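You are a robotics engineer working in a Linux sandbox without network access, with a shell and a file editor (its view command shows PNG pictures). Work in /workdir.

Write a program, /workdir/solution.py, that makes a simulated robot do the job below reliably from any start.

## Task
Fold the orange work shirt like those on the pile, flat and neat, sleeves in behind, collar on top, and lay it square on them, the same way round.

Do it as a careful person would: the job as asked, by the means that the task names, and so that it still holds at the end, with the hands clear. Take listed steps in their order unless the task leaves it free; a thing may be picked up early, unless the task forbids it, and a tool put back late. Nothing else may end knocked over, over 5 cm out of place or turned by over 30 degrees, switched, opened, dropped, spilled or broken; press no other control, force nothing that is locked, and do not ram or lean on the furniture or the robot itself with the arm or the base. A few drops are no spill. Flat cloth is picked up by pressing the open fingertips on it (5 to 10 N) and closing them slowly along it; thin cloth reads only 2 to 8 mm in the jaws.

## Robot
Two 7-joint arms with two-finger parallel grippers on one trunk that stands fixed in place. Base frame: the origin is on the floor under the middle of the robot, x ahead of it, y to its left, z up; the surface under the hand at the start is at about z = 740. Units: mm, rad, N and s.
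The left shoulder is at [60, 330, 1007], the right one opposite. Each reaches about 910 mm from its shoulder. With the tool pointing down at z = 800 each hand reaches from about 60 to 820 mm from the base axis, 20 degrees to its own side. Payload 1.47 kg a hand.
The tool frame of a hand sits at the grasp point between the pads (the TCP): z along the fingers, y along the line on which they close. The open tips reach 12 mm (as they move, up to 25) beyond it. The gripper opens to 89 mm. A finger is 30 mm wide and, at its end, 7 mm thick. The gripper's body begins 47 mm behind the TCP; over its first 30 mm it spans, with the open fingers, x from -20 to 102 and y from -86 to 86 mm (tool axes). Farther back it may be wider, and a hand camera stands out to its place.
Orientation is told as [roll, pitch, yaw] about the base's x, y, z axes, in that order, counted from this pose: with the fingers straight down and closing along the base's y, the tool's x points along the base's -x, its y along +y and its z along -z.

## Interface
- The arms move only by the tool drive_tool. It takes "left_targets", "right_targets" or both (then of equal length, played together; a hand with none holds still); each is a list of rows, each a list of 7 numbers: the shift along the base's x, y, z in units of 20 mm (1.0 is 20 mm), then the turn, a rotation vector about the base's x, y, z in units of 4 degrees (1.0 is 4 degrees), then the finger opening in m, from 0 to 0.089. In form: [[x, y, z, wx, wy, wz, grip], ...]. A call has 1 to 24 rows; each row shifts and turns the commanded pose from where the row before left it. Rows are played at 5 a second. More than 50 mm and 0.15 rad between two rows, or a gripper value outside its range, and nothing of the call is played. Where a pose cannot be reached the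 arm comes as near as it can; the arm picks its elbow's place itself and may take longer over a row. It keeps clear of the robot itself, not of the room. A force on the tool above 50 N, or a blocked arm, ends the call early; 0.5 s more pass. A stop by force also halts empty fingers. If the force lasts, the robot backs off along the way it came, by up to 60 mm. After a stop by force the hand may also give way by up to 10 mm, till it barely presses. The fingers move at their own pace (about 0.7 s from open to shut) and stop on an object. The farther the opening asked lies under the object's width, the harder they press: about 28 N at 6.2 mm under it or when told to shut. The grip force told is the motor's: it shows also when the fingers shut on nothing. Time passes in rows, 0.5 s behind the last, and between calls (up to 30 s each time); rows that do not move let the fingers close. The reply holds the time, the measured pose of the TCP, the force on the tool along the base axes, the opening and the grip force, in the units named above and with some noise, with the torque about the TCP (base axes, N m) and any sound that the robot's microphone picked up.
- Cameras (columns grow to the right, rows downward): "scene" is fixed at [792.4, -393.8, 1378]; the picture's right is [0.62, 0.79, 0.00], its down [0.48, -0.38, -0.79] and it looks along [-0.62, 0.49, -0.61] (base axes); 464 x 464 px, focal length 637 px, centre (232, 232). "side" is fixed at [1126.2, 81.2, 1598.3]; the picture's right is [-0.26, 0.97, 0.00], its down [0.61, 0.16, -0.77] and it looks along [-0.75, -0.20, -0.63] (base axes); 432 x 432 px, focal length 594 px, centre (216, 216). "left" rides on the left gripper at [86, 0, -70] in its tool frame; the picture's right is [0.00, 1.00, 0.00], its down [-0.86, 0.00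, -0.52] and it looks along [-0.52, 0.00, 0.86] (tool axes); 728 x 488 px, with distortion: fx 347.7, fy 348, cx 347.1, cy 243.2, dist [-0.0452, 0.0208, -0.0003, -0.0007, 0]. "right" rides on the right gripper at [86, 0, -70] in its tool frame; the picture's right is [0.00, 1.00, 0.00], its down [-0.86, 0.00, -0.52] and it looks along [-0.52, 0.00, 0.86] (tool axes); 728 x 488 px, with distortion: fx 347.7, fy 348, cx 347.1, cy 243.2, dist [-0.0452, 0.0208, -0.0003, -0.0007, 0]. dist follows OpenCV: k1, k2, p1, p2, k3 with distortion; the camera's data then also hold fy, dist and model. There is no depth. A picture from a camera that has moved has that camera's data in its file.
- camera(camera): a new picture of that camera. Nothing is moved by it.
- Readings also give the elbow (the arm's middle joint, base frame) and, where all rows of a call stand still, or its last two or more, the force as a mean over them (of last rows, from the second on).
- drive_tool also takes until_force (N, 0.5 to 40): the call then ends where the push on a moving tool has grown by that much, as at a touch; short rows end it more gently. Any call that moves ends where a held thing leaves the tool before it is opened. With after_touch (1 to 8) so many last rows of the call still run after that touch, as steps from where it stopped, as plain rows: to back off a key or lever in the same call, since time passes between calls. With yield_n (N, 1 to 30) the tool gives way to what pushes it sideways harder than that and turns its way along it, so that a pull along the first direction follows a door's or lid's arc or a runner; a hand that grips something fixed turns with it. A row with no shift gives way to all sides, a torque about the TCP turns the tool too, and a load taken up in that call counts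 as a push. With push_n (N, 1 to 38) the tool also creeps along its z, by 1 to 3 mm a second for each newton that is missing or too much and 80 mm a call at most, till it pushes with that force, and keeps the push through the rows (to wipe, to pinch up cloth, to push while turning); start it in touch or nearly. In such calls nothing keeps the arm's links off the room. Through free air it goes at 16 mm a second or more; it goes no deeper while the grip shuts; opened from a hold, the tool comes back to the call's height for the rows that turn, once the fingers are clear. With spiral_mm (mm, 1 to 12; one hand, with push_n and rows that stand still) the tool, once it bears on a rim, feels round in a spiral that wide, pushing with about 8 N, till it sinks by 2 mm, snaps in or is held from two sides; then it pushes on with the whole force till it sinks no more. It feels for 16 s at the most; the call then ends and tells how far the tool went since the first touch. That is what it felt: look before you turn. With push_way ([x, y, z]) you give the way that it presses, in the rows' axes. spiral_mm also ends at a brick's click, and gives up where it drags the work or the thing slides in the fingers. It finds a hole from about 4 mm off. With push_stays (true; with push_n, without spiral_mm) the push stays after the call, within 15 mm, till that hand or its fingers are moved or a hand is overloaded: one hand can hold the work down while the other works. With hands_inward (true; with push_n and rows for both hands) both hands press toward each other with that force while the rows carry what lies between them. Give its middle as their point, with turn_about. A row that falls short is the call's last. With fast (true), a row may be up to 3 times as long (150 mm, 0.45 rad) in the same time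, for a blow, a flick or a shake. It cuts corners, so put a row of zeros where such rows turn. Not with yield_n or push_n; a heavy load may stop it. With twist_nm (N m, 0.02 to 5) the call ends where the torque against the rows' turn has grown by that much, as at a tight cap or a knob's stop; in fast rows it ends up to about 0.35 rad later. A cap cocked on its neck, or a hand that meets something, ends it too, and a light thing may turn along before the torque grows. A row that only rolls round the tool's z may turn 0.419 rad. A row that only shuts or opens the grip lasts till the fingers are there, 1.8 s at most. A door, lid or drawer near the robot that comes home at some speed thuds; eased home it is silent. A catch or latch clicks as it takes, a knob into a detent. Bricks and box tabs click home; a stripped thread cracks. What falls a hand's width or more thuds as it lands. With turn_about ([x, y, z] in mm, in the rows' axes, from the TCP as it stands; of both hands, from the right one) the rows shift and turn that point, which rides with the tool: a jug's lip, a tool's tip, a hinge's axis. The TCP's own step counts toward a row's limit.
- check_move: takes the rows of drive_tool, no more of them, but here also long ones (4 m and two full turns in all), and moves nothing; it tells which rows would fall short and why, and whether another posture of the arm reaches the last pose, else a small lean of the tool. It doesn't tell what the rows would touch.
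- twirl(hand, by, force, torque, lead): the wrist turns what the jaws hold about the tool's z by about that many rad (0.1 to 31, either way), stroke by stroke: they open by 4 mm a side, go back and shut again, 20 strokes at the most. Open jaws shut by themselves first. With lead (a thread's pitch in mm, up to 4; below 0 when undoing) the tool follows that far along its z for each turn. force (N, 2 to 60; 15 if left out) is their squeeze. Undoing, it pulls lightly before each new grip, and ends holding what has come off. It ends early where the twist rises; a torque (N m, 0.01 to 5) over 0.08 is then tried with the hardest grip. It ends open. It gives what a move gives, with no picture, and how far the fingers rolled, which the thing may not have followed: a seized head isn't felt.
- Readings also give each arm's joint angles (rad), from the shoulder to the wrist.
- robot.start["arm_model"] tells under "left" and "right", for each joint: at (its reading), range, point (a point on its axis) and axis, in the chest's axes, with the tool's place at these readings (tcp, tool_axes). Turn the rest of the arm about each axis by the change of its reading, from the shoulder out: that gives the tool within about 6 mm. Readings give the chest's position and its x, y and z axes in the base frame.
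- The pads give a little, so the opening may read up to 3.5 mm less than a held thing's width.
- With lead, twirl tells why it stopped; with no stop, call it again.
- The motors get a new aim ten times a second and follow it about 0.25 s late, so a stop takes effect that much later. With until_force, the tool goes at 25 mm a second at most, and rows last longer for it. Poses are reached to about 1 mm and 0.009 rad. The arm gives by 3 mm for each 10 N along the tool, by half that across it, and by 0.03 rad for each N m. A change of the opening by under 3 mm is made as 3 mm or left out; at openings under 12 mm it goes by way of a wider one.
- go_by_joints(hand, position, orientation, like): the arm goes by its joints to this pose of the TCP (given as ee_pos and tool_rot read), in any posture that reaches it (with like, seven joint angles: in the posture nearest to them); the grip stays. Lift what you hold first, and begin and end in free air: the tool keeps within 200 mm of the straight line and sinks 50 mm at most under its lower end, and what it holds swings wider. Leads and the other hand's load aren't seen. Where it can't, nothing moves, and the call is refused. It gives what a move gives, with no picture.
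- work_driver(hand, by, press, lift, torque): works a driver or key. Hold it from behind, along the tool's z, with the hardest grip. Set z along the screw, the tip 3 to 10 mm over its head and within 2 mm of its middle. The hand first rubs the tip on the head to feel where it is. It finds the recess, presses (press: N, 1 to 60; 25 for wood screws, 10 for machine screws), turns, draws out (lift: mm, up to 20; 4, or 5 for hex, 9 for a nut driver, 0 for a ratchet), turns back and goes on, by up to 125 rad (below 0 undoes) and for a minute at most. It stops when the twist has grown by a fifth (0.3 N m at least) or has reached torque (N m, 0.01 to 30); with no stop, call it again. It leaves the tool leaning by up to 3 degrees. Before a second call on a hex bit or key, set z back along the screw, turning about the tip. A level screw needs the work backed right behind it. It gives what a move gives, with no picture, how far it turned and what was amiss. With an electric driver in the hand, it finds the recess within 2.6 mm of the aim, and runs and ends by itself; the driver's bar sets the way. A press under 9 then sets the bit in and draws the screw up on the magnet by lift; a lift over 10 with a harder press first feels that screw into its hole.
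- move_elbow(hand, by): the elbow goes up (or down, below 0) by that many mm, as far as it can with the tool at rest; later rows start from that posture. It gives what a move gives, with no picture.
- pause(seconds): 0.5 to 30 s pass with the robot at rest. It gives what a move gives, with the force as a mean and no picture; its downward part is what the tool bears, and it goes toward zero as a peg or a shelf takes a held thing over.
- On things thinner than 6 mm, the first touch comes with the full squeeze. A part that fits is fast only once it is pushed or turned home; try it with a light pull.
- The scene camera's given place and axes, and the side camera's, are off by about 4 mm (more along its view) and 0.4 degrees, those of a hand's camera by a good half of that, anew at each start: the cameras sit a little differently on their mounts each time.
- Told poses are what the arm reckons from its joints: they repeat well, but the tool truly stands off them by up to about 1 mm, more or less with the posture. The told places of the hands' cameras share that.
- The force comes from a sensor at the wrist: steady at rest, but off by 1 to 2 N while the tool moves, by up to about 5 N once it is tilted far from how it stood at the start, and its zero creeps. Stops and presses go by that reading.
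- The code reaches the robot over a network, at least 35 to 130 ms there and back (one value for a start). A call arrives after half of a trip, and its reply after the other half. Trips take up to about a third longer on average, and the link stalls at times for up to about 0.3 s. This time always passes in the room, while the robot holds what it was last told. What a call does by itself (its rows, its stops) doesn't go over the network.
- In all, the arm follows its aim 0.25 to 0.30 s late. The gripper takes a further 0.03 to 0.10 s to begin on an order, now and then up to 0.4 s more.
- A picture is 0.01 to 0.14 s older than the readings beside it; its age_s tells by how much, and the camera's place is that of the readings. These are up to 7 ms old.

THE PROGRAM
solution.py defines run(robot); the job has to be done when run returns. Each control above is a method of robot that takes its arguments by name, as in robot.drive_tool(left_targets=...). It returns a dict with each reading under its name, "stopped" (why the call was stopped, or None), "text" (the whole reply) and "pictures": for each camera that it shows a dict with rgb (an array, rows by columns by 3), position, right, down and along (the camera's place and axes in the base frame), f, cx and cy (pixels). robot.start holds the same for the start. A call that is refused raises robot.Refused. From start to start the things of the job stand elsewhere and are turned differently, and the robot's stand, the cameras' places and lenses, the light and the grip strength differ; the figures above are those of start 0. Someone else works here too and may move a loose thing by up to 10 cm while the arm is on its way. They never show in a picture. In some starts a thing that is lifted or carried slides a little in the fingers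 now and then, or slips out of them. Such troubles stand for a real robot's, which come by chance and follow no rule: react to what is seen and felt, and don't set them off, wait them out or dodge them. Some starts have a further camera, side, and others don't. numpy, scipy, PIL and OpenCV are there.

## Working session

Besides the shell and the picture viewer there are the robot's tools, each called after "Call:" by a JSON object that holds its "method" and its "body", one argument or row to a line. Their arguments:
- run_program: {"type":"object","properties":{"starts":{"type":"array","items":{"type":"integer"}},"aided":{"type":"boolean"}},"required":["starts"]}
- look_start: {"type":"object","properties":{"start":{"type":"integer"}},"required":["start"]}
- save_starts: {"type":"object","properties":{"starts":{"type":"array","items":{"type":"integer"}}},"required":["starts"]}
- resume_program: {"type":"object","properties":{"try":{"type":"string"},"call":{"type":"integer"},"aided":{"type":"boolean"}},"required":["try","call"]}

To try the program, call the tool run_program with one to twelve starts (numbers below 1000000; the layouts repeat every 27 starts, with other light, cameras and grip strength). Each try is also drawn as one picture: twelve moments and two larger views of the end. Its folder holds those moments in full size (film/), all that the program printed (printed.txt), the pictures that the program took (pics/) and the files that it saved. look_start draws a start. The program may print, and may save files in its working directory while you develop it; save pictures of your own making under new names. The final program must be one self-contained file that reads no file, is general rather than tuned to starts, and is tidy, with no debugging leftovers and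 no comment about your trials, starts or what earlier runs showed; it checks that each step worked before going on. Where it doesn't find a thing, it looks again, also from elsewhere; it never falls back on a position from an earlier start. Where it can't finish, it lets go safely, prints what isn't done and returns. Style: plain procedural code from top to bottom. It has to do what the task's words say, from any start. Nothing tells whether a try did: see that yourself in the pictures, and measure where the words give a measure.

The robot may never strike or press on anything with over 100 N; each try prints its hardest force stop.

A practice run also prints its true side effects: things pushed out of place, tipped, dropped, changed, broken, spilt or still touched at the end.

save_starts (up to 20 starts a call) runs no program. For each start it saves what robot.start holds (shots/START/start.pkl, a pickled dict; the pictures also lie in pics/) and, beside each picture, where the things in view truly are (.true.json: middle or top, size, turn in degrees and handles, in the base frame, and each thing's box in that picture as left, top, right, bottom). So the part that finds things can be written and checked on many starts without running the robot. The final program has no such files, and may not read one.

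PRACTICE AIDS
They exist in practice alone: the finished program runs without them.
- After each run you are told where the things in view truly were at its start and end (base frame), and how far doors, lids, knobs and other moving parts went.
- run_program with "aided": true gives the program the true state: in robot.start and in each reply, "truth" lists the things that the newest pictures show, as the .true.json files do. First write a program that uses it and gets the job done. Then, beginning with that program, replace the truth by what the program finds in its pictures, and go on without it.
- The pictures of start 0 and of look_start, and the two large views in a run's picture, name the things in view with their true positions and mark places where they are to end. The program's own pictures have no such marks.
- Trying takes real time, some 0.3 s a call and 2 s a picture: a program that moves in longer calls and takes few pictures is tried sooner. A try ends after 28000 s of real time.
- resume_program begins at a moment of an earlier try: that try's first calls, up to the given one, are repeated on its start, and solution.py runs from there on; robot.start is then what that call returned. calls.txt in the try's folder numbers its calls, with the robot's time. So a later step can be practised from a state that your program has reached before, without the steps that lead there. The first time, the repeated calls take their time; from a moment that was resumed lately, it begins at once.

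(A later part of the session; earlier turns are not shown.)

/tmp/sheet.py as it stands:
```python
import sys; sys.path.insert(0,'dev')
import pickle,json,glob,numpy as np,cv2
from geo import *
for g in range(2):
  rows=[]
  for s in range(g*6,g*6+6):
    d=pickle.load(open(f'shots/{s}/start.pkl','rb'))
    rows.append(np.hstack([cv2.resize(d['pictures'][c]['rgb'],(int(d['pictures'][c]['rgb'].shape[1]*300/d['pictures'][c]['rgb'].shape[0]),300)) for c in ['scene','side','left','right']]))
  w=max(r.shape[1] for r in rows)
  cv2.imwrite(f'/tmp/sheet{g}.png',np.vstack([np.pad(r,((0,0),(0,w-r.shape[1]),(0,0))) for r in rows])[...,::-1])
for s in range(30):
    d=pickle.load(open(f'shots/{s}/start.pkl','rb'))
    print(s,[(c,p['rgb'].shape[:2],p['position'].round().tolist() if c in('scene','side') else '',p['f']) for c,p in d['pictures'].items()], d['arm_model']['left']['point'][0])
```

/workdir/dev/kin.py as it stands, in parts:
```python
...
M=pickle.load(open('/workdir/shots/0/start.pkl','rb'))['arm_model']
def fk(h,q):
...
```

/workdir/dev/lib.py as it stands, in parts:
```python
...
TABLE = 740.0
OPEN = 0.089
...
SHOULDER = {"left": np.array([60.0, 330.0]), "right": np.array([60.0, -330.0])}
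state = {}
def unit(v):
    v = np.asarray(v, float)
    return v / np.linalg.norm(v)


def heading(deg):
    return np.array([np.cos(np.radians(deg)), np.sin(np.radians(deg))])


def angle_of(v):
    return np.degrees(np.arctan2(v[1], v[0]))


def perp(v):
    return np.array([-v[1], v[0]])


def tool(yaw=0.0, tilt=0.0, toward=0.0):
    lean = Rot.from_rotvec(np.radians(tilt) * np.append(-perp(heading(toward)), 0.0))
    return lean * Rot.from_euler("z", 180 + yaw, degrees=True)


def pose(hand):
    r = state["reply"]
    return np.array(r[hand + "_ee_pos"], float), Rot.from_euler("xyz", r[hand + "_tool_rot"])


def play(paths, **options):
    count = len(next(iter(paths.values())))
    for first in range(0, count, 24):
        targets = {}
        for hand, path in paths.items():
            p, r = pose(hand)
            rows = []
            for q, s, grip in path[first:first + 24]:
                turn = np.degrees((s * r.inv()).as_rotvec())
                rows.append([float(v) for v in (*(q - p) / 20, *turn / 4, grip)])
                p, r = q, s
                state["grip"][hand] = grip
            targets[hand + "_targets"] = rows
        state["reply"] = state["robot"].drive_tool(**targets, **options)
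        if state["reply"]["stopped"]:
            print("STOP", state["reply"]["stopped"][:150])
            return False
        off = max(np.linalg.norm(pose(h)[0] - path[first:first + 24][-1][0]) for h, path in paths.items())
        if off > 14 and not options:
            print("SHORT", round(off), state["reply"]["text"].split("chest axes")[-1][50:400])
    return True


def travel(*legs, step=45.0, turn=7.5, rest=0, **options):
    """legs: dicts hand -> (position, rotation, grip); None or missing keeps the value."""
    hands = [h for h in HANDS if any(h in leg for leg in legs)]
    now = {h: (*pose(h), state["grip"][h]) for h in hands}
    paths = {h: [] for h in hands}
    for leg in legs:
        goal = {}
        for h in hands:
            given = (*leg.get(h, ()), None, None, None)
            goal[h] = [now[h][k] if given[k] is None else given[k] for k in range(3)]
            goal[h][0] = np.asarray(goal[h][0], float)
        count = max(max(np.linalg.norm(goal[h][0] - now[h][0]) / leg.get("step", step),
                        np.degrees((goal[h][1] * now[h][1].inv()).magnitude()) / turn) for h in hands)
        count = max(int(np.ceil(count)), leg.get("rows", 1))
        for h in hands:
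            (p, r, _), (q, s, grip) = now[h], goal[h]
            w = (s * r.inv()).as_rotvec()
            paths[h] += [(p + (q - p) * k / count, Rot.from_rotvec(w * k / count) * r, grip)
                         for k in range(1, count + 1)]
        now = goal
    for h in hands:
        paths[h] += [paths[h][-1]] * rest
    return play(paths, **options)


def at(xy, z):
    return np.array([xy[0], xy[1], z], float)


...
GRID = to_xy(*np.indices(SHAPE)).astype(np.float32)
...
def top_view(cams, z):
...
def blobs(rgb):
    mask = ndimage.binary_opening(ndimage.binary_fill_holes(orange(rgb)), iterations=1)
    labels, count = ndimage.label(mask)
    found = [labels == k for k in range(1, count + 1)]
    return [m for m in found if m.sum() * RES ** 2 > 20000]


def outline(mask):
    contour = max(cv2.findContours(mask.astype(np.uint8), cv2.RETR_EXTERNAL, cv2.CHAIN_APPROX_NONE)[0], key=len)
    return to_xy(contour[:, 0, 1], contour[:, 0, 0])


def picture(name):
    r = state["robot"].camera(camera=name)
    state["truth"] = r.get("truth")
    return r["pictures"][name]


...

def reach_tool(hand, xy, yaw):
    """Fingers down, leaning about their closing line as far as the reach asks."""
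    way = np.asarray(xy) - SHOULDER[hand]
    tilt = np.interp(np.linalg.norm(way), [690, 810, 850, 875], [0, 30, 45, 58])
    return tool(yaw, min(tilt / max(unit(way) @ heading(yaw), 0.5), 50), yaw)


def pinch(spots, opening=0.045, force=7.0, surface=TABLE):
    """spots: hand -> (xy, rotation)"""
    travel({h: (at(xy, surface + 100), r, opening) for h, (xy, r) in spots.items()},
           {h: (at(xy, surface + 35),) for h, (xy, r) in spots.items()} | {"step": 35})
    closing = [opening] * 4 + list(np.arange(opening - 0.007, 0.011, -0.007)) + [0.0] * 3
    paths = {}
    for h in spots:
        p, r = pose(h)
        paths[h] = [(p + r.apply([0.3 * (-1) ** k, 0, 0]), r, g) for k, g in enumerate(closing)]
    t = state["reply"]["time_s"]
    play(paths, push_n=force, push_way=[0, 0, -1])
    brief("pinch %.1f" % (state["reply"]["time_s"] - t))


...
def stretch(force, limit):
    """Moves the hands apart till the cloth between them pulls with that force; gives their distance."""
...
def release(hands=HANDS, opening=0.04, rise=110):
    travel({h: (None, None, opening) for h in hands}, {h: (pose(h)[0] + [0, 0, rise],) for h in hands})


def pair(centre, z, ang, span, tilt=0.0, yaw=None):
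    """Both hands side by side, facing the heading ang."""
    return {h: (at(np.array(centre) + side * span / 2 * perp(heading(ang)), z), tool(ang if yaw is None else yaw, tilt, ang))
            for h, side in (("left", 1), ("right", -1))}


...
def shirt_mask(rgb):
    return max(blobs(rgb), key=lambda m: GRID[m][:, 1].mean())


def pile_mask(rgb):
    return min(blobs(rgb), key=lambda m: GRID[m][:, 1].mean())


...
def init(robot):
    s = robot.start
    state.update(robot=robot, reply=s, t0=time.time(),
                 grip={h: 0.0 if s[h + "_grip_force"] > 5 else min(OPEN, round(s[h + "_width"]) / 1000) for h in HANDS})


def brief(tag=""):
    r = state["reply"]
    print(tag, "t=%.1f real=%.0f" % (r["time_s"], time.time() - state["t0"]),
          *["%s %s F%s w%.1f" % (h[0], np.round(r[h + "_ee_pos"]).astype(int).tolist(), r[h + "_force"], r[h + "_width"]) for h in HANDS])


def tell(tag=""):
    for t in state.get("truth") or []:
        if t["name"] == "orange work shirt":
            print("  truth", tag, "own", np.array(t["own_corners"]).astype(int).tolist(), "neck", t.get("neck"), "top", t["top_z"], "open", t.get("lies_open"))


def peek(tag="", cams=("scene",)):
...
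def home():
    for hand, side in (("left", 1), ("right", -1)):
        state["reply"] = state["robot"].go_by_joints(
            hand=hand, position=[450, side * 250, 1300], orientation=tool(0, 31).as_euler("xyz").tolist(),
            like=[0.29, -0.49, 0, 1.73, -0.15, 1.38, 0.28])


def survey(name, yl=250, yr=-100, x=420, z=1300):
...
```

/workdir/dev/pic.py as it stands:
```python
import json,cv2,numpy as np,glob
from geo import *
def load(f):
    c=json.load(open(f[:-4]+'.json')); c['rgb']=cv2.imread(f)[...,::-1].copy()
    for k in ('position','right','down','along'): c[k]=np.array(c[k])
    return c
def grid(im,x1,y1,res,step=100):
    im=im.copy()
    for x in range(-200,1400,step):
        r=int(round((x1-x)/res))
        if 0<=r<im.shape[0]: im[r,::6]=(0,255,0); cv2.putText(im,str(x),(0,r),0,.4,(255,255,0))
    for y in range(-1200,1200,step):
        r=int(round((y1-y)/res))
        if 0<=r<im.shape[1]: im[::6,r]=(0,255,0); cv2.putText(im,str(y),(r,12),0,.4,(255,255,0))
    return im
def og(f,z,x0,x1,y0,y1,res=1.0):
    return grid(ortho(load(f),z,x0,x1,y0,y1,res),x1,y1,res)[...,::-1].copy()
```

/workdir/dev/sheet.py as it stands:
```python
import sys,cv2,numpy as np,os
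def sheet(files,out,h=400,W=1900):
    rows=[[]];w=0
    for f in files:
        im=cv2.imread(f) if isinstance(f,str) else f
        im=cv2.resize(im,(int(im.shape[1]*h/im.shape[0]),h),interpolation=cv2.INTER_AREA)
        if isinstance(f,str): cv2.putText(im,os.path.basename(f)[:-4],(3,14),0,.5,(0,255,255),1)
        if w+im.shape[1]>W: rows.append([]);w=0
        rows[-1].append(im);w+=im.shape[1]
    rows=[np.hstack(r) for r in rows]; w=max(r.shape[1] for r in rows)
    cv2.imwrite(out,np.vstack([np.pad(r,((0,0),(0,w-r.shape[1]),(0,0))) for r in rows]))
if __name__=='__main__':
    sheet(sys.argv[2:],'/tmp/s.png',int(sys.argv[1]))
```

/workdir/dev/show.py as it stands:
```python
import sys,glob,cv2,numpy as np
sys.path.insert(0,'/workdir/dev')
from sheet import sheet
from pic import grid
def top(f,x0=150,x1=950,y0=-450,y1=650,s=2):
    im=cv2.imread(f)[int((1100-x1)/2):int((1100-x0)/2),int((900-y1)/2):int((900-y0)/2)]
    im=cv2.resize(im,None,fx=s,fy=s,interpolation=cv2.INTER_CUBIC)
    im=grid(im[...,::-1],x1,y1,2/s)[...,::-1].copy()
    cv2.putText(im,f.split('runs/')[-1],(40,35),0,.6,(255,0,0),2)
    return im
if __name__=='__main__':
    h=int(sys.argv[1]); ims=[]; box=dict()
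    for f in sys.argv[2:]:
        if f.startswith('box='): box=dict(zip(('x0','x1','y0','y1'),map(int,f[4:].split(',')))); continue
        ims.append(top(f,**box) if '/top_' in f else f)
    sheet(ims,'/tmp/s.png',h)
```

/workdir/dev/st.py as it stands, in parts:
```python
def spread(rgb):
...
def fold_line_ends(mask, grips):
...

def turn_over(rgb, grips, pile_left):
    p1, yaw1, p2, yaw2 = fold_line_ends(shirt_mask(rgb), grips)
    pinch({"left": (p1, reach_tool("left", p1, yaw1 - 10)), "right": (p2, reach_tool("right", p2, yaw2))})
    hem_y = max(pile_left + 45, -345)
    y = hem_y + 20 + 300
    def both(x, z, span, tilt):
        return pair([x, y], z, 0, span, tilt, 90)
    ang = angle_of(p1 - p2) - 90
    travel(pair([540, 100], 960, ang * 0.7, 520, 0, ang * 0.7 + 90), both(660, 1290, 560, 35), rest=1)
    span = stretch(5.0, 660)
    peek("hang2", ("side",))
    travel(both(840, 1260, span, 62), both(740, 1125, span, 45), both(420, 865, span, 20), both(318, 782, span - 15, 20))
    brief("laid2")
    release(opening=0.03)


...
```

Call:
{"method": "run_program", "body": {
  "starts": [8,0],
  "aided": true
}}

```text
start 8: the program ran to its end; ended at 105 s after 40 calls; force stops 0; side effects: none; picture: runs/010_start8/film.png
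truly, at the start (base frame, mm): orange work shirt middle [544.0, 87.0, 759.0], its own corners (two of the hem, then the upper outer ends) [[520.0, 336.0, 742.0], [418.0, -99.0, 745.0], [590.0, -106.0, 741.0], [607.0, 277.0, 741.0]], the middle of its top edge [644.0, 43.0, 742.0], 37% lying open; folded orange work shirt middle [570.0, -438.0, 789.0], turned -101.0 degrees; folded orange work shirt middle [582.0, -439.0, 769.0], turned -100.0 degrees; folded orange work shirt middle [575.0, -441.0, 749.0], turned -103.0 degrees
truly, at the end (base frame, mm): orange work shirt middle [508.0, 273.0, 750.0], its own corners (two of the hem, then the upper outer ends) [[694.0, 366.0, 765.0], [419.0, 390.0, 771.0], [534.0, 302.0, 745.0], [765.0, 294.0, 741.0]], the middle of its top edge [455.0, 432.0, 742.0], 37% lying open
4 r [720, -109, 767] F[-0.9, 0.3, 8.0] w7.6
laid t=32.8 real=476 l [580, 423, 780] F[0.0, 0.0, 0.1] w4.4 r [740, 77, 780] F[-0.3, 0.9, -1.3] w3.6
1 t=37.5 real=505 l [420, 300, 1299] F[0.2, 1.0, 0.0] w88.8 r [420, -50, 1296] F[0.1, 0.8, -3.5] w88.8
  truth  own [[318, 373, 742], [304, -109, 751], [657, 1, 741], [519, 368, 762]] neck [715.0, 272.0, 745.0] top 780.0 open 0.6
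collar [768. 217.] P1 [752. 139.] hem [ 314. -110.] [315. 364.] P2 [324. -14.]
pinch 4.6 t=46.9 real=594 l [753, 138, 767] F[-0.7, 0.1, 6.8] w3.6 r [324, -12, 767] F[0.2, -0.5, 7.4] w4.0
   span 562 tension 0.3
   span 588 tension 0.3
   span 613 tension 0.6
   span 638 tension 2.1
   span 654 tension 4.3
hang2 t=55.7 real=704 l [658, 416, 1283] F[-0.2, -3.2, -0.4] w3.6 r [658, -238, 1286] F[-0.5, 5.4, -3.7] w3.6
  truth  own [[656, -240, 899], [677, -236, 1195], [684, 288, 1077], [651, 286, 802]] neck [680.0, 424.0, 1141.0] top 1278.0 open 0.1
laid2 t=61.7 real=784 l [316, 411, 780] F[-0.3, -1.5, -0.7] w3.6 r [318, -233, 783] F[-0.2, 2.3, -2.1] w3.6
SHORT 108 001, 1.0]]
SHORT 552 0]]
2 t=64.2 real=817 l [318, 411, 782] F[-0.3, 0.6, 0.2] w88.8 r [326, -224, 856] F[-0.4, 0.4, -2.1] w88.8
  truth  own [[661, -234, 742], [400, -218, 757], [520, 297, 746], [767, 287, 741]] neck [440.0, 429.0, 742.0] top 765.0 open 0.73
S3 [454. 108.] 34.8 {'left': array([149.65335354, 262.88311907]), 'right': array([-100.97411827,  182.94068674])} len 473.0
pinch 7.7 t=75.4 real=966 l [586, 379, 767] F[0.3, -2.3, 6.6] w2.8 r [661, 133, 770] F[-0.8, 3.0, 6.5] w3.2
SHORT 187 5, -0.0001, 1.0]]
folded3 t=76.4 real=983 l [583, 385, 767] F[1.3, -4.3, 4.3] w2.8 r [672, 137, 769] F[-1.1, 6.3, 19.6] w3.2
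SHORT 109 0]]
3 t=83.7 real=1057 l [422, 250, 1299] F[-0.5, 0.9, 0.5] w88.8 r [420, -100, 1299] F[-0.8, 0.9, -2.7] w88.8
  truth  own [[687, -210, 742], [420, -206, 757], [536, 300, 746], [763, 294, 741]] neck [457.0, 431.0, 742.0] top 765.0 open 0.71
S4 [ 322. -226.] -1.0 {'left': array([ 48.57641786, 350.07315245]), 'right': array([29.15688378, 45.21337407])} top 682.0
pinch 4.6 t=93.5 real=1142 l [673, -186, 769] F[-1.3, 0.5, 6.8] w4.0 r [368, -196, 769] F[1.7, 0.4, 6.3] w4.0
folded4 t=98.9 real=1214 l [688, 380, 788] F[-0.2, -0.2, 0.0] w3.6 r [368, 383, 793] F[0.1, 0.2, -0.7] w4.0
4 t=105.0 real=1260 l [420, 300, 1300] F[-0.1, 1.3, 0.7] w88.8 r [420, -51, 1300] F[-0.6, 0.8, -2.0] w88.8
  truth  own [[694, 366, 765], [419, 390, 771], [534, 302, 745], [765, 294, 741]] neck [455.0, 432.0, 742.0] top 803.0 open 0.37

start 0: the program ran to its end; ended at 121 s after 40 calls; force stops 0; side effects: none; picture: runs/010_start0/film.png
truly, at the start (base frame, mm): orange work shirt middle [408.0, -37.0, 759.0], its own corners (two of the hem, then the upper outer ends) [[287.0, 182.0, 742.0], [366.0, -258.0, 745.0], [527.0, -197.0, 741.0], [391.0, 163.0, 741.0]], the middle of its top edge [518.0, -38.0, 742.0], 37% lying open; folded orange work shirt middle [506.0, -603.0, 789.0], turned -84.0 degrees; folded orange work shirt middle [515.0, -589.0, 769.0], turned -83.0 degrees; folded orange work shirt middle [511.0, -597.0, 749.0], turned -85.0 degrees
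truly, at the end (base frame, mm): orange work shirt middle [434.0, 129.0, 756.0], its own corners (two of the hem, then the upper outer ends) [[563.0, 255.0, 759.0], [394.0, 245.0, 784.0], [520.0, 166.0, 752.0], [391.0, 181.0, 754.0]], the middle of its top edge [455.0, 295.0, 742.0], 22% lying open
=21.3 real=275 l [496, 151, 769] F[0.2, 0.5, 6.9] w6.0 r [642, -144, 768] F[-0.7, 0.8, 7.0] w6.4
SHORT 15 0]]
laid t=31.0 real=462 l [581, 417, 780] F[-0.1, 0.1, 0.2] w5.2 r [738, 82, 780] F[0.1, -0.2, 0.4] w3.6
1 t=37.3 real=496 l [420, 300, 1301] F[-0.2, 0.6, -0.2] w88.8 r [421, -50, 1300] F[0.2, 0.0, 0.1] w88.8
  truth  own [[328, 353, 742], [329, -125, 746], [643, 12, 741], [534, 389, 741]] neck [720.0, 269.0, 743.0] top 798.0 open 0.58
collar [771. 210.] P1 [754. 131.] hem [ 333. -119.] [326. 347.] P2 [346. -22.]
pinch 8.0 t=50.2 real=632 l [757, 130, 769] F[0.5, 1.3, 7.2] w6.0 r [346, -20, 768] F[0.8, 0.3, 6.8] w6.8
   span 562 tension -0.3
   span 587 tension -0.1
   span 613 tension 0.3
   span 638 tension 1.9
   span 654 tension 4.5
hang2 t=59.6 real=747 l [657, 301, 1282] F[-0.1, -4.3, -0.9] w3.6 r [658, -352, 1286] F[0.2, 4.7, -0.9] w4.0
  truth  own [[658, -343, 900], [704, -353, 1187], [687, 182, 1082], [658, 170, 802]] neck [683.0, 313.0, 1142.0] top 1279.0 open 0.09
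laid2 t=65.1 real=841 l [318, 297, 782] F[0.2, -2.3, -0.1] w3.6 r [318, -347, 782] F[0.8, 2.1, -0.7] w3.6
2 t=74.1 real=909 l [419, 250, 1299] F[-0.3, 0.7, -0.5] w88.4 r [420, -100, 1300] F[0.5, -0.2, -0.5] w88.4
  truth  own [[671, -349, 742], [404, -347, 758], [511, 185, 749], [779, 179, 742]] neck [434.0, 308.0, 742.0] top 764.0 open 0.75
S3 [ 307. -366.] 0.0 {'left': array([517.87793622, 469.64370634]), 'right': array([ 49.91056241, 347.11907982])} len 694.0
pinch 7.8 t=86.7 real=1036 l [778, 152, 769] F[-0.9, -0.1, 7.1] w4.0 r [655, -316, 768] F[-0.2, 0.6, 7.2] w6.4
folded3 t=90.9 real=1098 l [399, 168, 780] F[1.2, -2.1, 0.4] w4.0 r [521, -332, 781] F[-0.3, 2.2, 0.2] w6.0
3 t=96.4 real=1137 l [420, 250, 1299] F[-0.4, 0.7, 0.0] w88.8 r [420, -100, 1300] F[0.2, -0.1, -0.2] w88.8
  truth  own [[546, -350, 762], [403, -350, 758], [520, 167, 754], [394, 182, 755]] neck [454.0, 297.0, 742.0] top 775.0 open 0.46
S4 [ 304. -366.] -1.8 {'left': array([ 37.42976261, 212.68563865]), 'right': array([27.63060019, 32.20871054])} top 684.0
pinch 8.0 t=109.9 real=1277 l [517, -337, 774] F[-0.9, -0.1, 7.0] w6.4 r [339, -340, 769] F[0.8, 0.3, 7.0] w6.4
folded4 t=115.3 real=1340 l [543, 243, 789] F[-0.1, 0.2, 0.1] w4.0 r [345, 247, 794] F[0.1, -0.4, -0.5] w5.6
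4 t=120.9 real=1366 l [421, 300, 1300] F[-0.2, 0.7, -0.2] w88.8 r [420, -48, 1300] F[0.0, -0.3, -0.3] w88.8
  truth  own [[563, 255, 759], [394, 245, 784], [520, 166, 752], [391, 181, 754]] neck [455.0, 295.0, 742.0] top 803.0 open 0.22
```

```bash
cd /workdir; python3 dev/show.py 500 box=200,900,-450,600 runs/010_start0/top_[1234].png runs/010_start8/top_[13].png; cat runs/010_start8/printed.txt | head -12 | cut -c1-200
```

```text
0 t=8.7 real=17 l [449, 250, 1300] F[-0.1, 1.1, 0.4] w88.8 r [451, -250, 1300] F[-0.5, 0.8, -2.8] w88.8
  truth  own [[520, 336, 742], [418, -99, 745], [590, -106, 741], [607, 277, 741]] neck [644.0, 43.0, 742.0] top 806.0 open 0.37
pinch 8.6 t=21.9 real=271 l [700, 231, 767] F[-0.2, 0.1, 7.3] w4.4 r [720, -109, 767] F[-0.9, 0.3, 8.0] w7.6
laid t=32.8 real=476 l [580, 423, 780] F[0.0, 0.0, 0.1] w4.4 r [740, 77, 780] F[-0.3, 0.9, -1.3] w3.6
1 t=37.5 real=505 l [420, 300, 1299] F[0.2, 1.0, 0.0] w88.8 r [420, -50, 1296] F[0.1, 0.8, -3.5] w88.8
  truth  own [[318, 373, 742], [304, -109, 751], [657, 1, 741], [519, 368, 762]] neck [715.0, 272.0, 745.0] top 780.0 open 0.6
collar [768. 217.] P1 [752. 139.] hem [ 314. -110.] [315. 364.] P2 [324. -14.]
pinch 4.6 t=46.9 real=594 l [753, 138, 767] F[-0.7, 0.1, 6.8] w3.6 r [324, -12, 767] F[0.2, -0.5, 7.4] w4.0
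   span 562 tension 0.3
   span 588 tension 0.3
   span 613 tension 0.6
   span 638 tension 2.1
```

View /tmp/s.png

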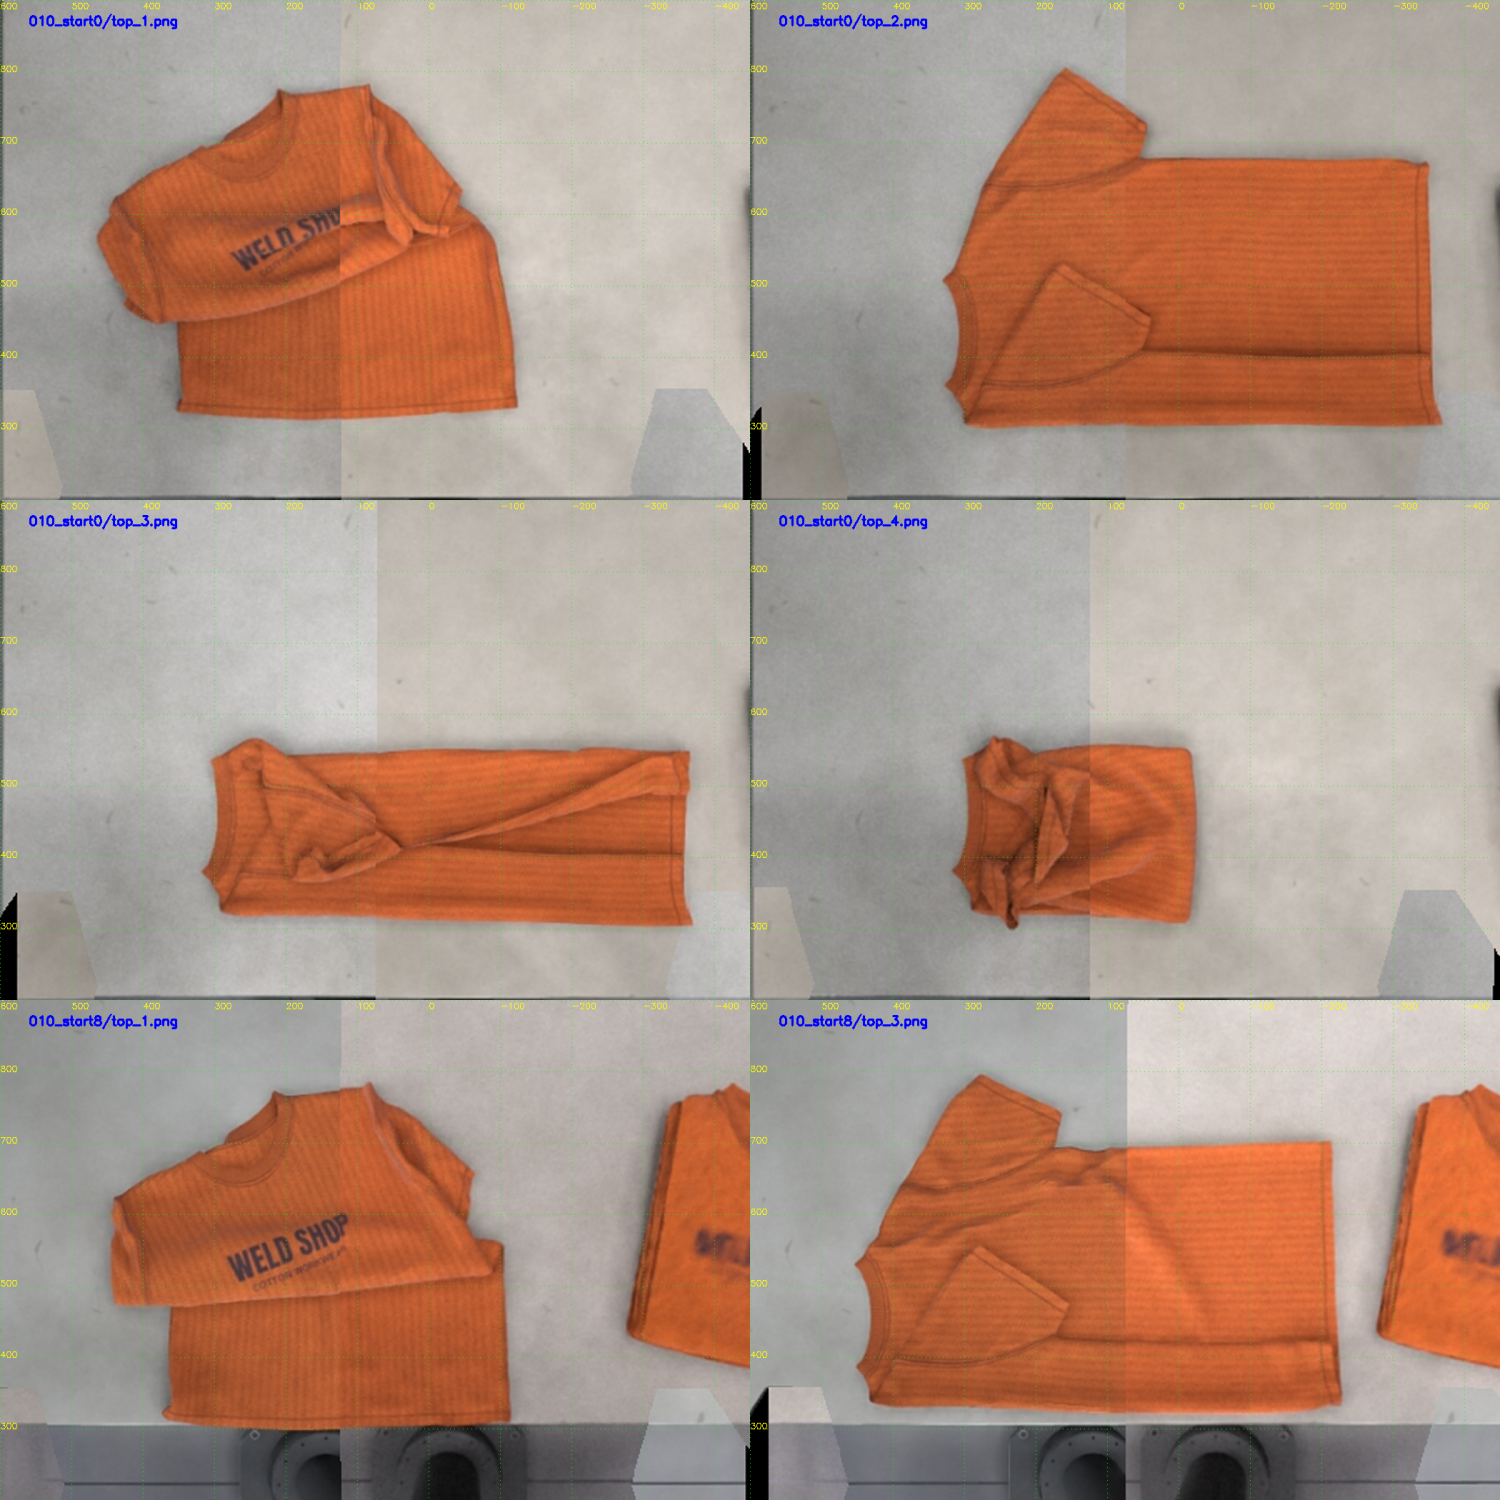

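View /workdir/runs/010_start8/film.png

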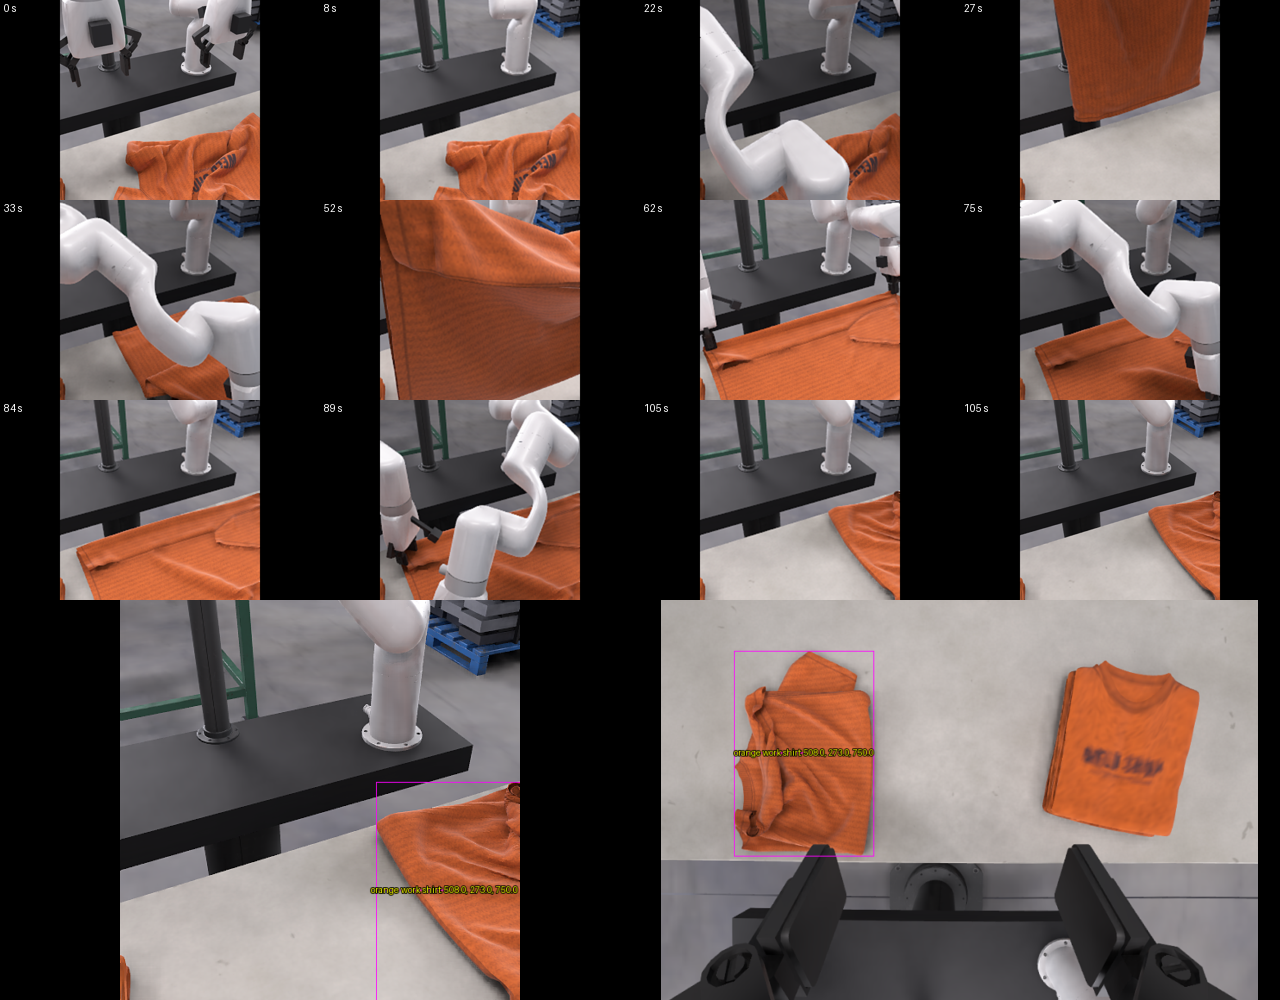

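```bash
cd /workdir; cat > /tmp/r.py <<'EOF'
import sys; sys.path.insert(0,'/workdir/dev')
from kin import *
from lib import tool,heading
np.set_printoptions(precision=2,suppress=True,linewidth=200)
def maxr(h,z,yaw,tilt,toward,hd):
    sh=np.array([60,330 if h=='left' else -330])
    p=np.r_[sh+1000*heading(hd),z]
    Q=tool(yaw,tilt,toward)
    lo,hi=np.array(M[h]['range']).T
    def f(x):
        t,R,_=fk(h,x[:7])
        return np.r_[(t-np.r_[sh+x[7]*heading(hd),z]),300*Rot.from_matrix(R@(Q.as_matrix()@B).T).as_rotvec(),0.02*(1000-x[7])]
    best=None
    for q0 in ([np.radians(hd),0.8,0,2.2,0,0.5,0],):
        r=least_squares(f,np.r_[q0,750],bounds=(np.r_[lo,0],np.r_[hi,1200]),max_nfev=80)
        best=r.x
    return best
for z in (830,1000,1180):
    for tilt in (0,30,45,60,75,90):
        x=maxr('left',z,-90,tilt,-50,-50)
        print(z,tilt,round(x[7]),x[:7])
print(fk('left',np.zeros(7))[2])
EOF
python3 /tmp/r.py
```

```text
830 0 745 [ 0.6   0.98  0.49  1.09 -0.45  1.06 -0.5 ]
830 30 748 [ 0.56  0.85  0.38  1.47 -0.61  0.38 -0.31]
830 45 748 [ 0.66  0.83  0.18  1.58 -0.58 -0.02 -0.28]
830 60 888 [ 0.83  1.51  0.08  0.53 -0.24  0.06 -0.55]
830 75 880 [ 0.87  1.69 -0.    0.4   0.   -0.25 -0.7 ]
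830 90 749 [ 0.63  1.32  0.38  1.47 -0.15 -1.15 -1.01]
1000 0 745 [ 0.52  0.75  0.62  1.07 -0.44  1.25 -0.5 ]
1000 30 747 [ 0.4   0.63  0.64  1.41 -0.55  0.68 -0.39]
1000 45 748 [ 0.39  0.57  0.55  1.61 -0.6   0.29 -0.33]
1000 60 749 [ 0.52  0.55  0.32  1.71 -0.54 -0.1  -0.35]
1000 75 907 [ 0.87  1.42 -0.    0.4   0.    0.01 -0.7 ]
1000 90 749 [ 0.61  0.86  0.39  1.74 -0.01 -0.98 -0.98]
1180 0 571 [ 0.84  0.69  0.13  0.4  -0.1   2.05 -0.67]
1180 30 747 [ 0.33  0.49  0.78  1.22 -0.45  0.94 -0.49]
1180 45 748 [ 0.25  0.43  0.79  1.41 -0.48  0.61 -0.44]
1180 60 748 [ 0.18  0.37  0.77  1.6  -0.49  0.23 -0.43]
1180 75 881 [ 0.81  1.01  0.15  0.63 -0.27  0.19 -0.56]
1180 90 749 [ 0.46  0.49  0.45  1.72 -0.17 -0.56 -0.75]
[[  60.    330.   1007.  ]
 [  60.    330.   1007.  ]
 [  60.03  329.98 1299.98]
 [ 112.52  329.98 1299.98]
 [  35.04  330.05 1642.46]
 [  35.04  330.05 1642.46]
 [ -40.94  330.02 1739.48]]
```

```bash
cd /workdir; python3 - <<'EOF'
s=open('dev/lib.py').read()
old=s[s.index('def play('):s.index('def travel(')]
new='''def play(paths, **options):
    """paths: hand -> list of (position, rotation, grip), all of one length."""
    count = len(next(iter(paths.values())))
    first = 0
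    while first < count:
        last = min(first + 24, count)
        targets = {}
        for hand, path in paths.items():
            p, r = pose(hand)
            rows = []
            for q, s, grip in path[first:last]:
                shift, turn = q - p, (s * r.inv()).as_rotvec()
                shift *= min(1, 49 / max(np.linalg.norm(shift), 1))
                turn *= min(1, 0.147 / max(np.linalg.norm(turn), 0.01))
                rows.append([float(v) for v in (*shift / 20, *np.degrees(turn) / 4, grip)])
                p, r = p + shift, Rot.from_rotvec(turn) * r
                state["grip"][hand] = grip
            targets[hand + "_targets"] = rows
        state["reply"] = state["robot"].drive_tool(**targets, **options)
        if state["reply"]["stopped"]:
            print("STOP", state["reply"]["stopped"][:150])
            return False
        off = [sum(np.linalg.norm(pose(h)[0] - path[k][0]) for h, path in paths.items()) for k in range(first, last)]
        if off[-1] > 14 and not options:
            print("SHORT", round(off[-1]), first + np.argmin(off), last, state["reply"]["text"].split("\\n")[-1][:300], state["reply"]["text"][:60])
            last = first + int(np.argmin(off)) + 1
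        first = last
    return True


'''
s=s.replace(old,new)
old=s[s.index('def reach_tool('):s.index('def pinch(')]
new='''def lean_needed(hand, p):
    """The least lean of the fingers away from the shoulder that lets the wrist reach, or None."""
    r = np.linalg.norm(p[:2] - SHOULDER[hand])
    t = np.radians(np.arange(0, 86))
    wrist = np.hypot(r - 249 * np.sin(t) - 76 * np.cos(t), p[2] - 1007 + 249 * np.cos(t) - 76 * np.sin(t))
    return float(np.argmax(wrist < 626)) if wrist.min() < 626 else None


def aim(hand, p, yaw, grip=None):
    p = np.asarray(p, float)
    lean = lean_needed(hand, p)
    return p, tool(yaw, 70 if lean is None else lean, angle_of(p[:2] - SHOULDER[hand])), grip


def reach_tool(hand, xy, yaw, z=TABLE + 28):
    """Fingers down, leaning about their closing line as far as the reach asks."""
    lean = lean_needed(hand, at(xy, z)) or 0.0
    share = unit(np.asarray(xy) - SHOULDER[hand]) @ heading(yaw)
    return tool(yaw, np.sign(share) * min(lean / max(abs(share), 0.5), 55), yaw)


'''
s=s.replace(old,new)
open('dev/lib.py','w').write(s)

s=open('dev/st.py').read()
s=s[:s.index('def turn_over(')]
s+='''def fold_sides(rgb, grips, pile_left, near=320.0, width=280.0):
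    p1, yaw1, p2, yaw2 = fold_line_ends(shirt_mask(rgb), grips)
    pinch({"left": (p1, reach_tool("left", p1, yaw1 - 10)), "right": (p2, reach_tool("right", p2, yaw2))})
    y = max(pile_left + 45, -330) + 20 + 320
    def both(x, z, span, tilt=0):
        return pair([x, y], z, 0, span, tilt, 90)
    ang = angle_of(p1 - p2) - 90
    travel(pair([540, 100], 960, ang * 0.7, 520, 0, ang * 0.7 + 90), both(near + 290, 1270, 620, 25), rest=1)
    span = stretch(4.0, 675)
    travel(both(near + 210, 1215, span, 15), both(near + 120, 1135, span, 5), both(near + 70, 1112, span) | {"step": 26},
           both(near + 10, 1059, span) | {"step": 28}, rest=1)
    peek("reverse", ("left", "right", "scene"))
    travel(both(near + 75, 960, span) | {"step": 35}, both(near + width - 40, 800, span) | {"step": 35},
           both(near + width - 12, 780, span - 15) | {"step": 20})
    brief("laid2")
    release(opening=0.03)


def strip_frame(mask):
    """Middle of the hem, directions to the collar and across, and the outline in these terms."""
    edge = outline(mask)
    lo, hi = edge[:, 1].min(), edge[:, 1].max()
    ys = np.arange(lo + 40, hi - 90, 10.0)
    xs = [(edge[np.abs(edge[:, 1] - y) < 5, 0].min() + edge[np.abs(edge[:, 1] - y) < 5, 0].max()) / 2 for y in ys]
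    slope, offset = np.polyfit(ys, xs, 1)
    along = unit([slope, 1.0])
    origin = np.array([slope * lo + offset, lo])
    frame = np.array([along, -perp(along)])
    return origin, frame, (edge - origin) @ frame.T


def pile_pose(cam):
    rgb, _ = top_view([cam], 791)
    cv2.imwrite("top_pile.png", rgb[..., ::-1])
    edge = outline(min(blobs(rgb), key=lambda m: np.linalg.norm(GRID[m].mean(0) - cam["position"][:2])))
    _, _, turn = cv2.minAreaRect(edge.astype(np.float32))
    turn = (turn + 45) % 90 - 45
    frame = np.array([heading(turn), heading(turn + 90)])
    local = edge @ frame.T
    print("pile", ((local.max(0) + local.min(0)) / 2 @ frame).round(), round(turn, 1), np.ptp(local, axis=0).round())
    return (local.max(0) + local.min(0)) / 2 @ frame, turn


def fold_across(rgb, centre, turn, length=360.0):
    origin, frame, edge = strip_frame(shirt_mask(rgb))
    s = edge[:, 0].max() - length
    cut = edge[np.abs(edge[:, 0] - s) < 20, 1]
    print("S4", origin.round(), "widths", [np.ptp(edge[np.abs(edge[:, 0] - k) < 8, 1]).round() for k in range(30, 640, 100)], "len", np.ptp(edge[:, 0]).round())
    spots = {"left": origin + np.array([s, cut.min() + 20]) @ frame, "right": origin + np.array([s, cut.max() - 20]) @ frame}
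    yaw = angle_of(frame[1])
    pinch({h: (p, reach_tool(h, p, yaw)) for h, p in spots.items()})
    span = np.linalg.norm(spots["left"] - spots["right"]) + 10
    middle = (spots["left"] + spots["right"]) / 2
    f, l = heading(turn), heading(turn + 90)
    diagonal = heading(turn - 43)
    for slide in np.arange(0, 400, 5.0):
        c = centre - slide * diagonal
        if lean_needed("left", at(c + 215 * f + span / 2 * l, 1185)) is not None:
            break
    print("slide", slide)
    def both(xy, z, ang):
        return {h: aim(h, at(xy + side * span / 2 * heading(ang + 90), z), ang - 90) for h, side in (("left", 1), ("right", -1))}
    travel(both(middle, 1000, yaw + 90), both(middle, 1190, yaw + 80))
    peek("hang4", ("scene", "side"))
    travel(both((middle + c + 215 * f) / 2, 1215, (yaw + 80 + turn) / 2), both(c + 200 * f, 1200, turn), rest=2)
    peek("hang5", ("scene", "side"))
    travel(both(c + 215 * f, 1185, turn), both(c + 165 * f, 1160, turn) | {"step": 28}, both(c + 30 * f, 1030, turn) | {"step": 35},
           both(c - 140 * f, 870, turn) | {"step": 35}, both(c - 168 * f, 842, turn) | {"step": 20})
    brief("laid4")
    release(opening=0.035)
    return c


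def slide_on(c, centre, turn):
    f, l = heading(turn), heading(turn + 90)
    start, end = c + 110 * f - 108 * l, centre + 110 * f - 108 * l
    yaw = turn - 43
    r = reach_tool("right", end, yaw, 835)
    pinch({"right": (start, r)}, surface=806)
    z = pose("right")[0][2]
    travel({"right": (at(start, z + 10),)}, {"right": (at(end, z + 10),), "step": 20}, {"right": (at(end, z + 2),)})
    brief("slid")
    release(("right",), opening=0.045)


def look_pile(name, centre, c):
    p = (centre + c) / 2
    travel({"left": ([400, 100, 1200], tool(0, 31), OPEN), "right": aim("right", [p[0] - 50, p[1], 1200], 0, OPEN)[:1] + (tool(0, 31), OPEN)})
    rgb, _ = top_view([picture("right")], 805)
    cv2.imwrite("top_%s.png" % name, rgb[..., ::-1])
    brief(name)
    tell()
'''
open('dev/st.py','w').write(s)
EOF
cat > dev/e8.py <<'EOF'
def run(robot):
    init(robot)
    home()
    rgb = survey("0", 250, -250, 450)
    pile = GRID[pile_mask(rgb)]
    pile_left = pile[:, 1].max()
    travel({"right": (at(pile.mean(0) + [-55, 20], 1230),)})
    centre, turn = pile_pose(picture("right"))
    grips = spread(rgb)
    rgb = survey("1", 300, -50)
    fold_sides(rgb, grips, pile_left)
    rgb = survey("2", 250, -100, 400, 1230)
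    c = fold_across(rgb, centre, turn)
    look_pile("3", centre, c)
    slide_on(c, centre, turn)
    look_pile("4", centre, centre)
EOF
cat dev/lib.py dev/st.py dev/e8.py > solution.py; python3 - <<'EOF'
import sys; sys.path.insert(0,'/workdir')
from solution import *
for r in (700,750,800,850,870,880,890):
    print(r,[lean_needed('left',np.array([60+r,330,z])) for z in (768,835,1000,1185)])
rgb=cv2.imread(f'runs/010_start0/top_3.png')[...,::-1]
o,f,e=strip_frame(shirt_mask(rgb)); print(o,f,np.ptp(e,axis=0))
EOF
```

```text
700 [0.0, 1.0, 10.0, 29.0]
750 [12.0, 13.0, 21.0, 39.0]
800 [26.0, 26.0, 32.0, 51.0]
850 [50.0, 43.0, 47.0, 67.0]
870 [None, None, 56.0, None]
880 [None, None, 62.0, None]
890 [None, None, None, None]
[ 427.62689679 -366.        ] [[ 0.01087769  0.99994084]
 [ 0.99994084 -0.01087769]] [682.76459924 254.52401774]
```

```bash
cd /workdir; sed -i 's/wrist < 626)) if wrist.min() < 626/wrist < 631)) if wrist.min() < 631/' dev/lib.py; cat dev/lib.py dev/st.py dev/e8.py > solution.py; python3 -m pyflakes solution.py 2>/dev/null | head
```

```text
(no output)
```

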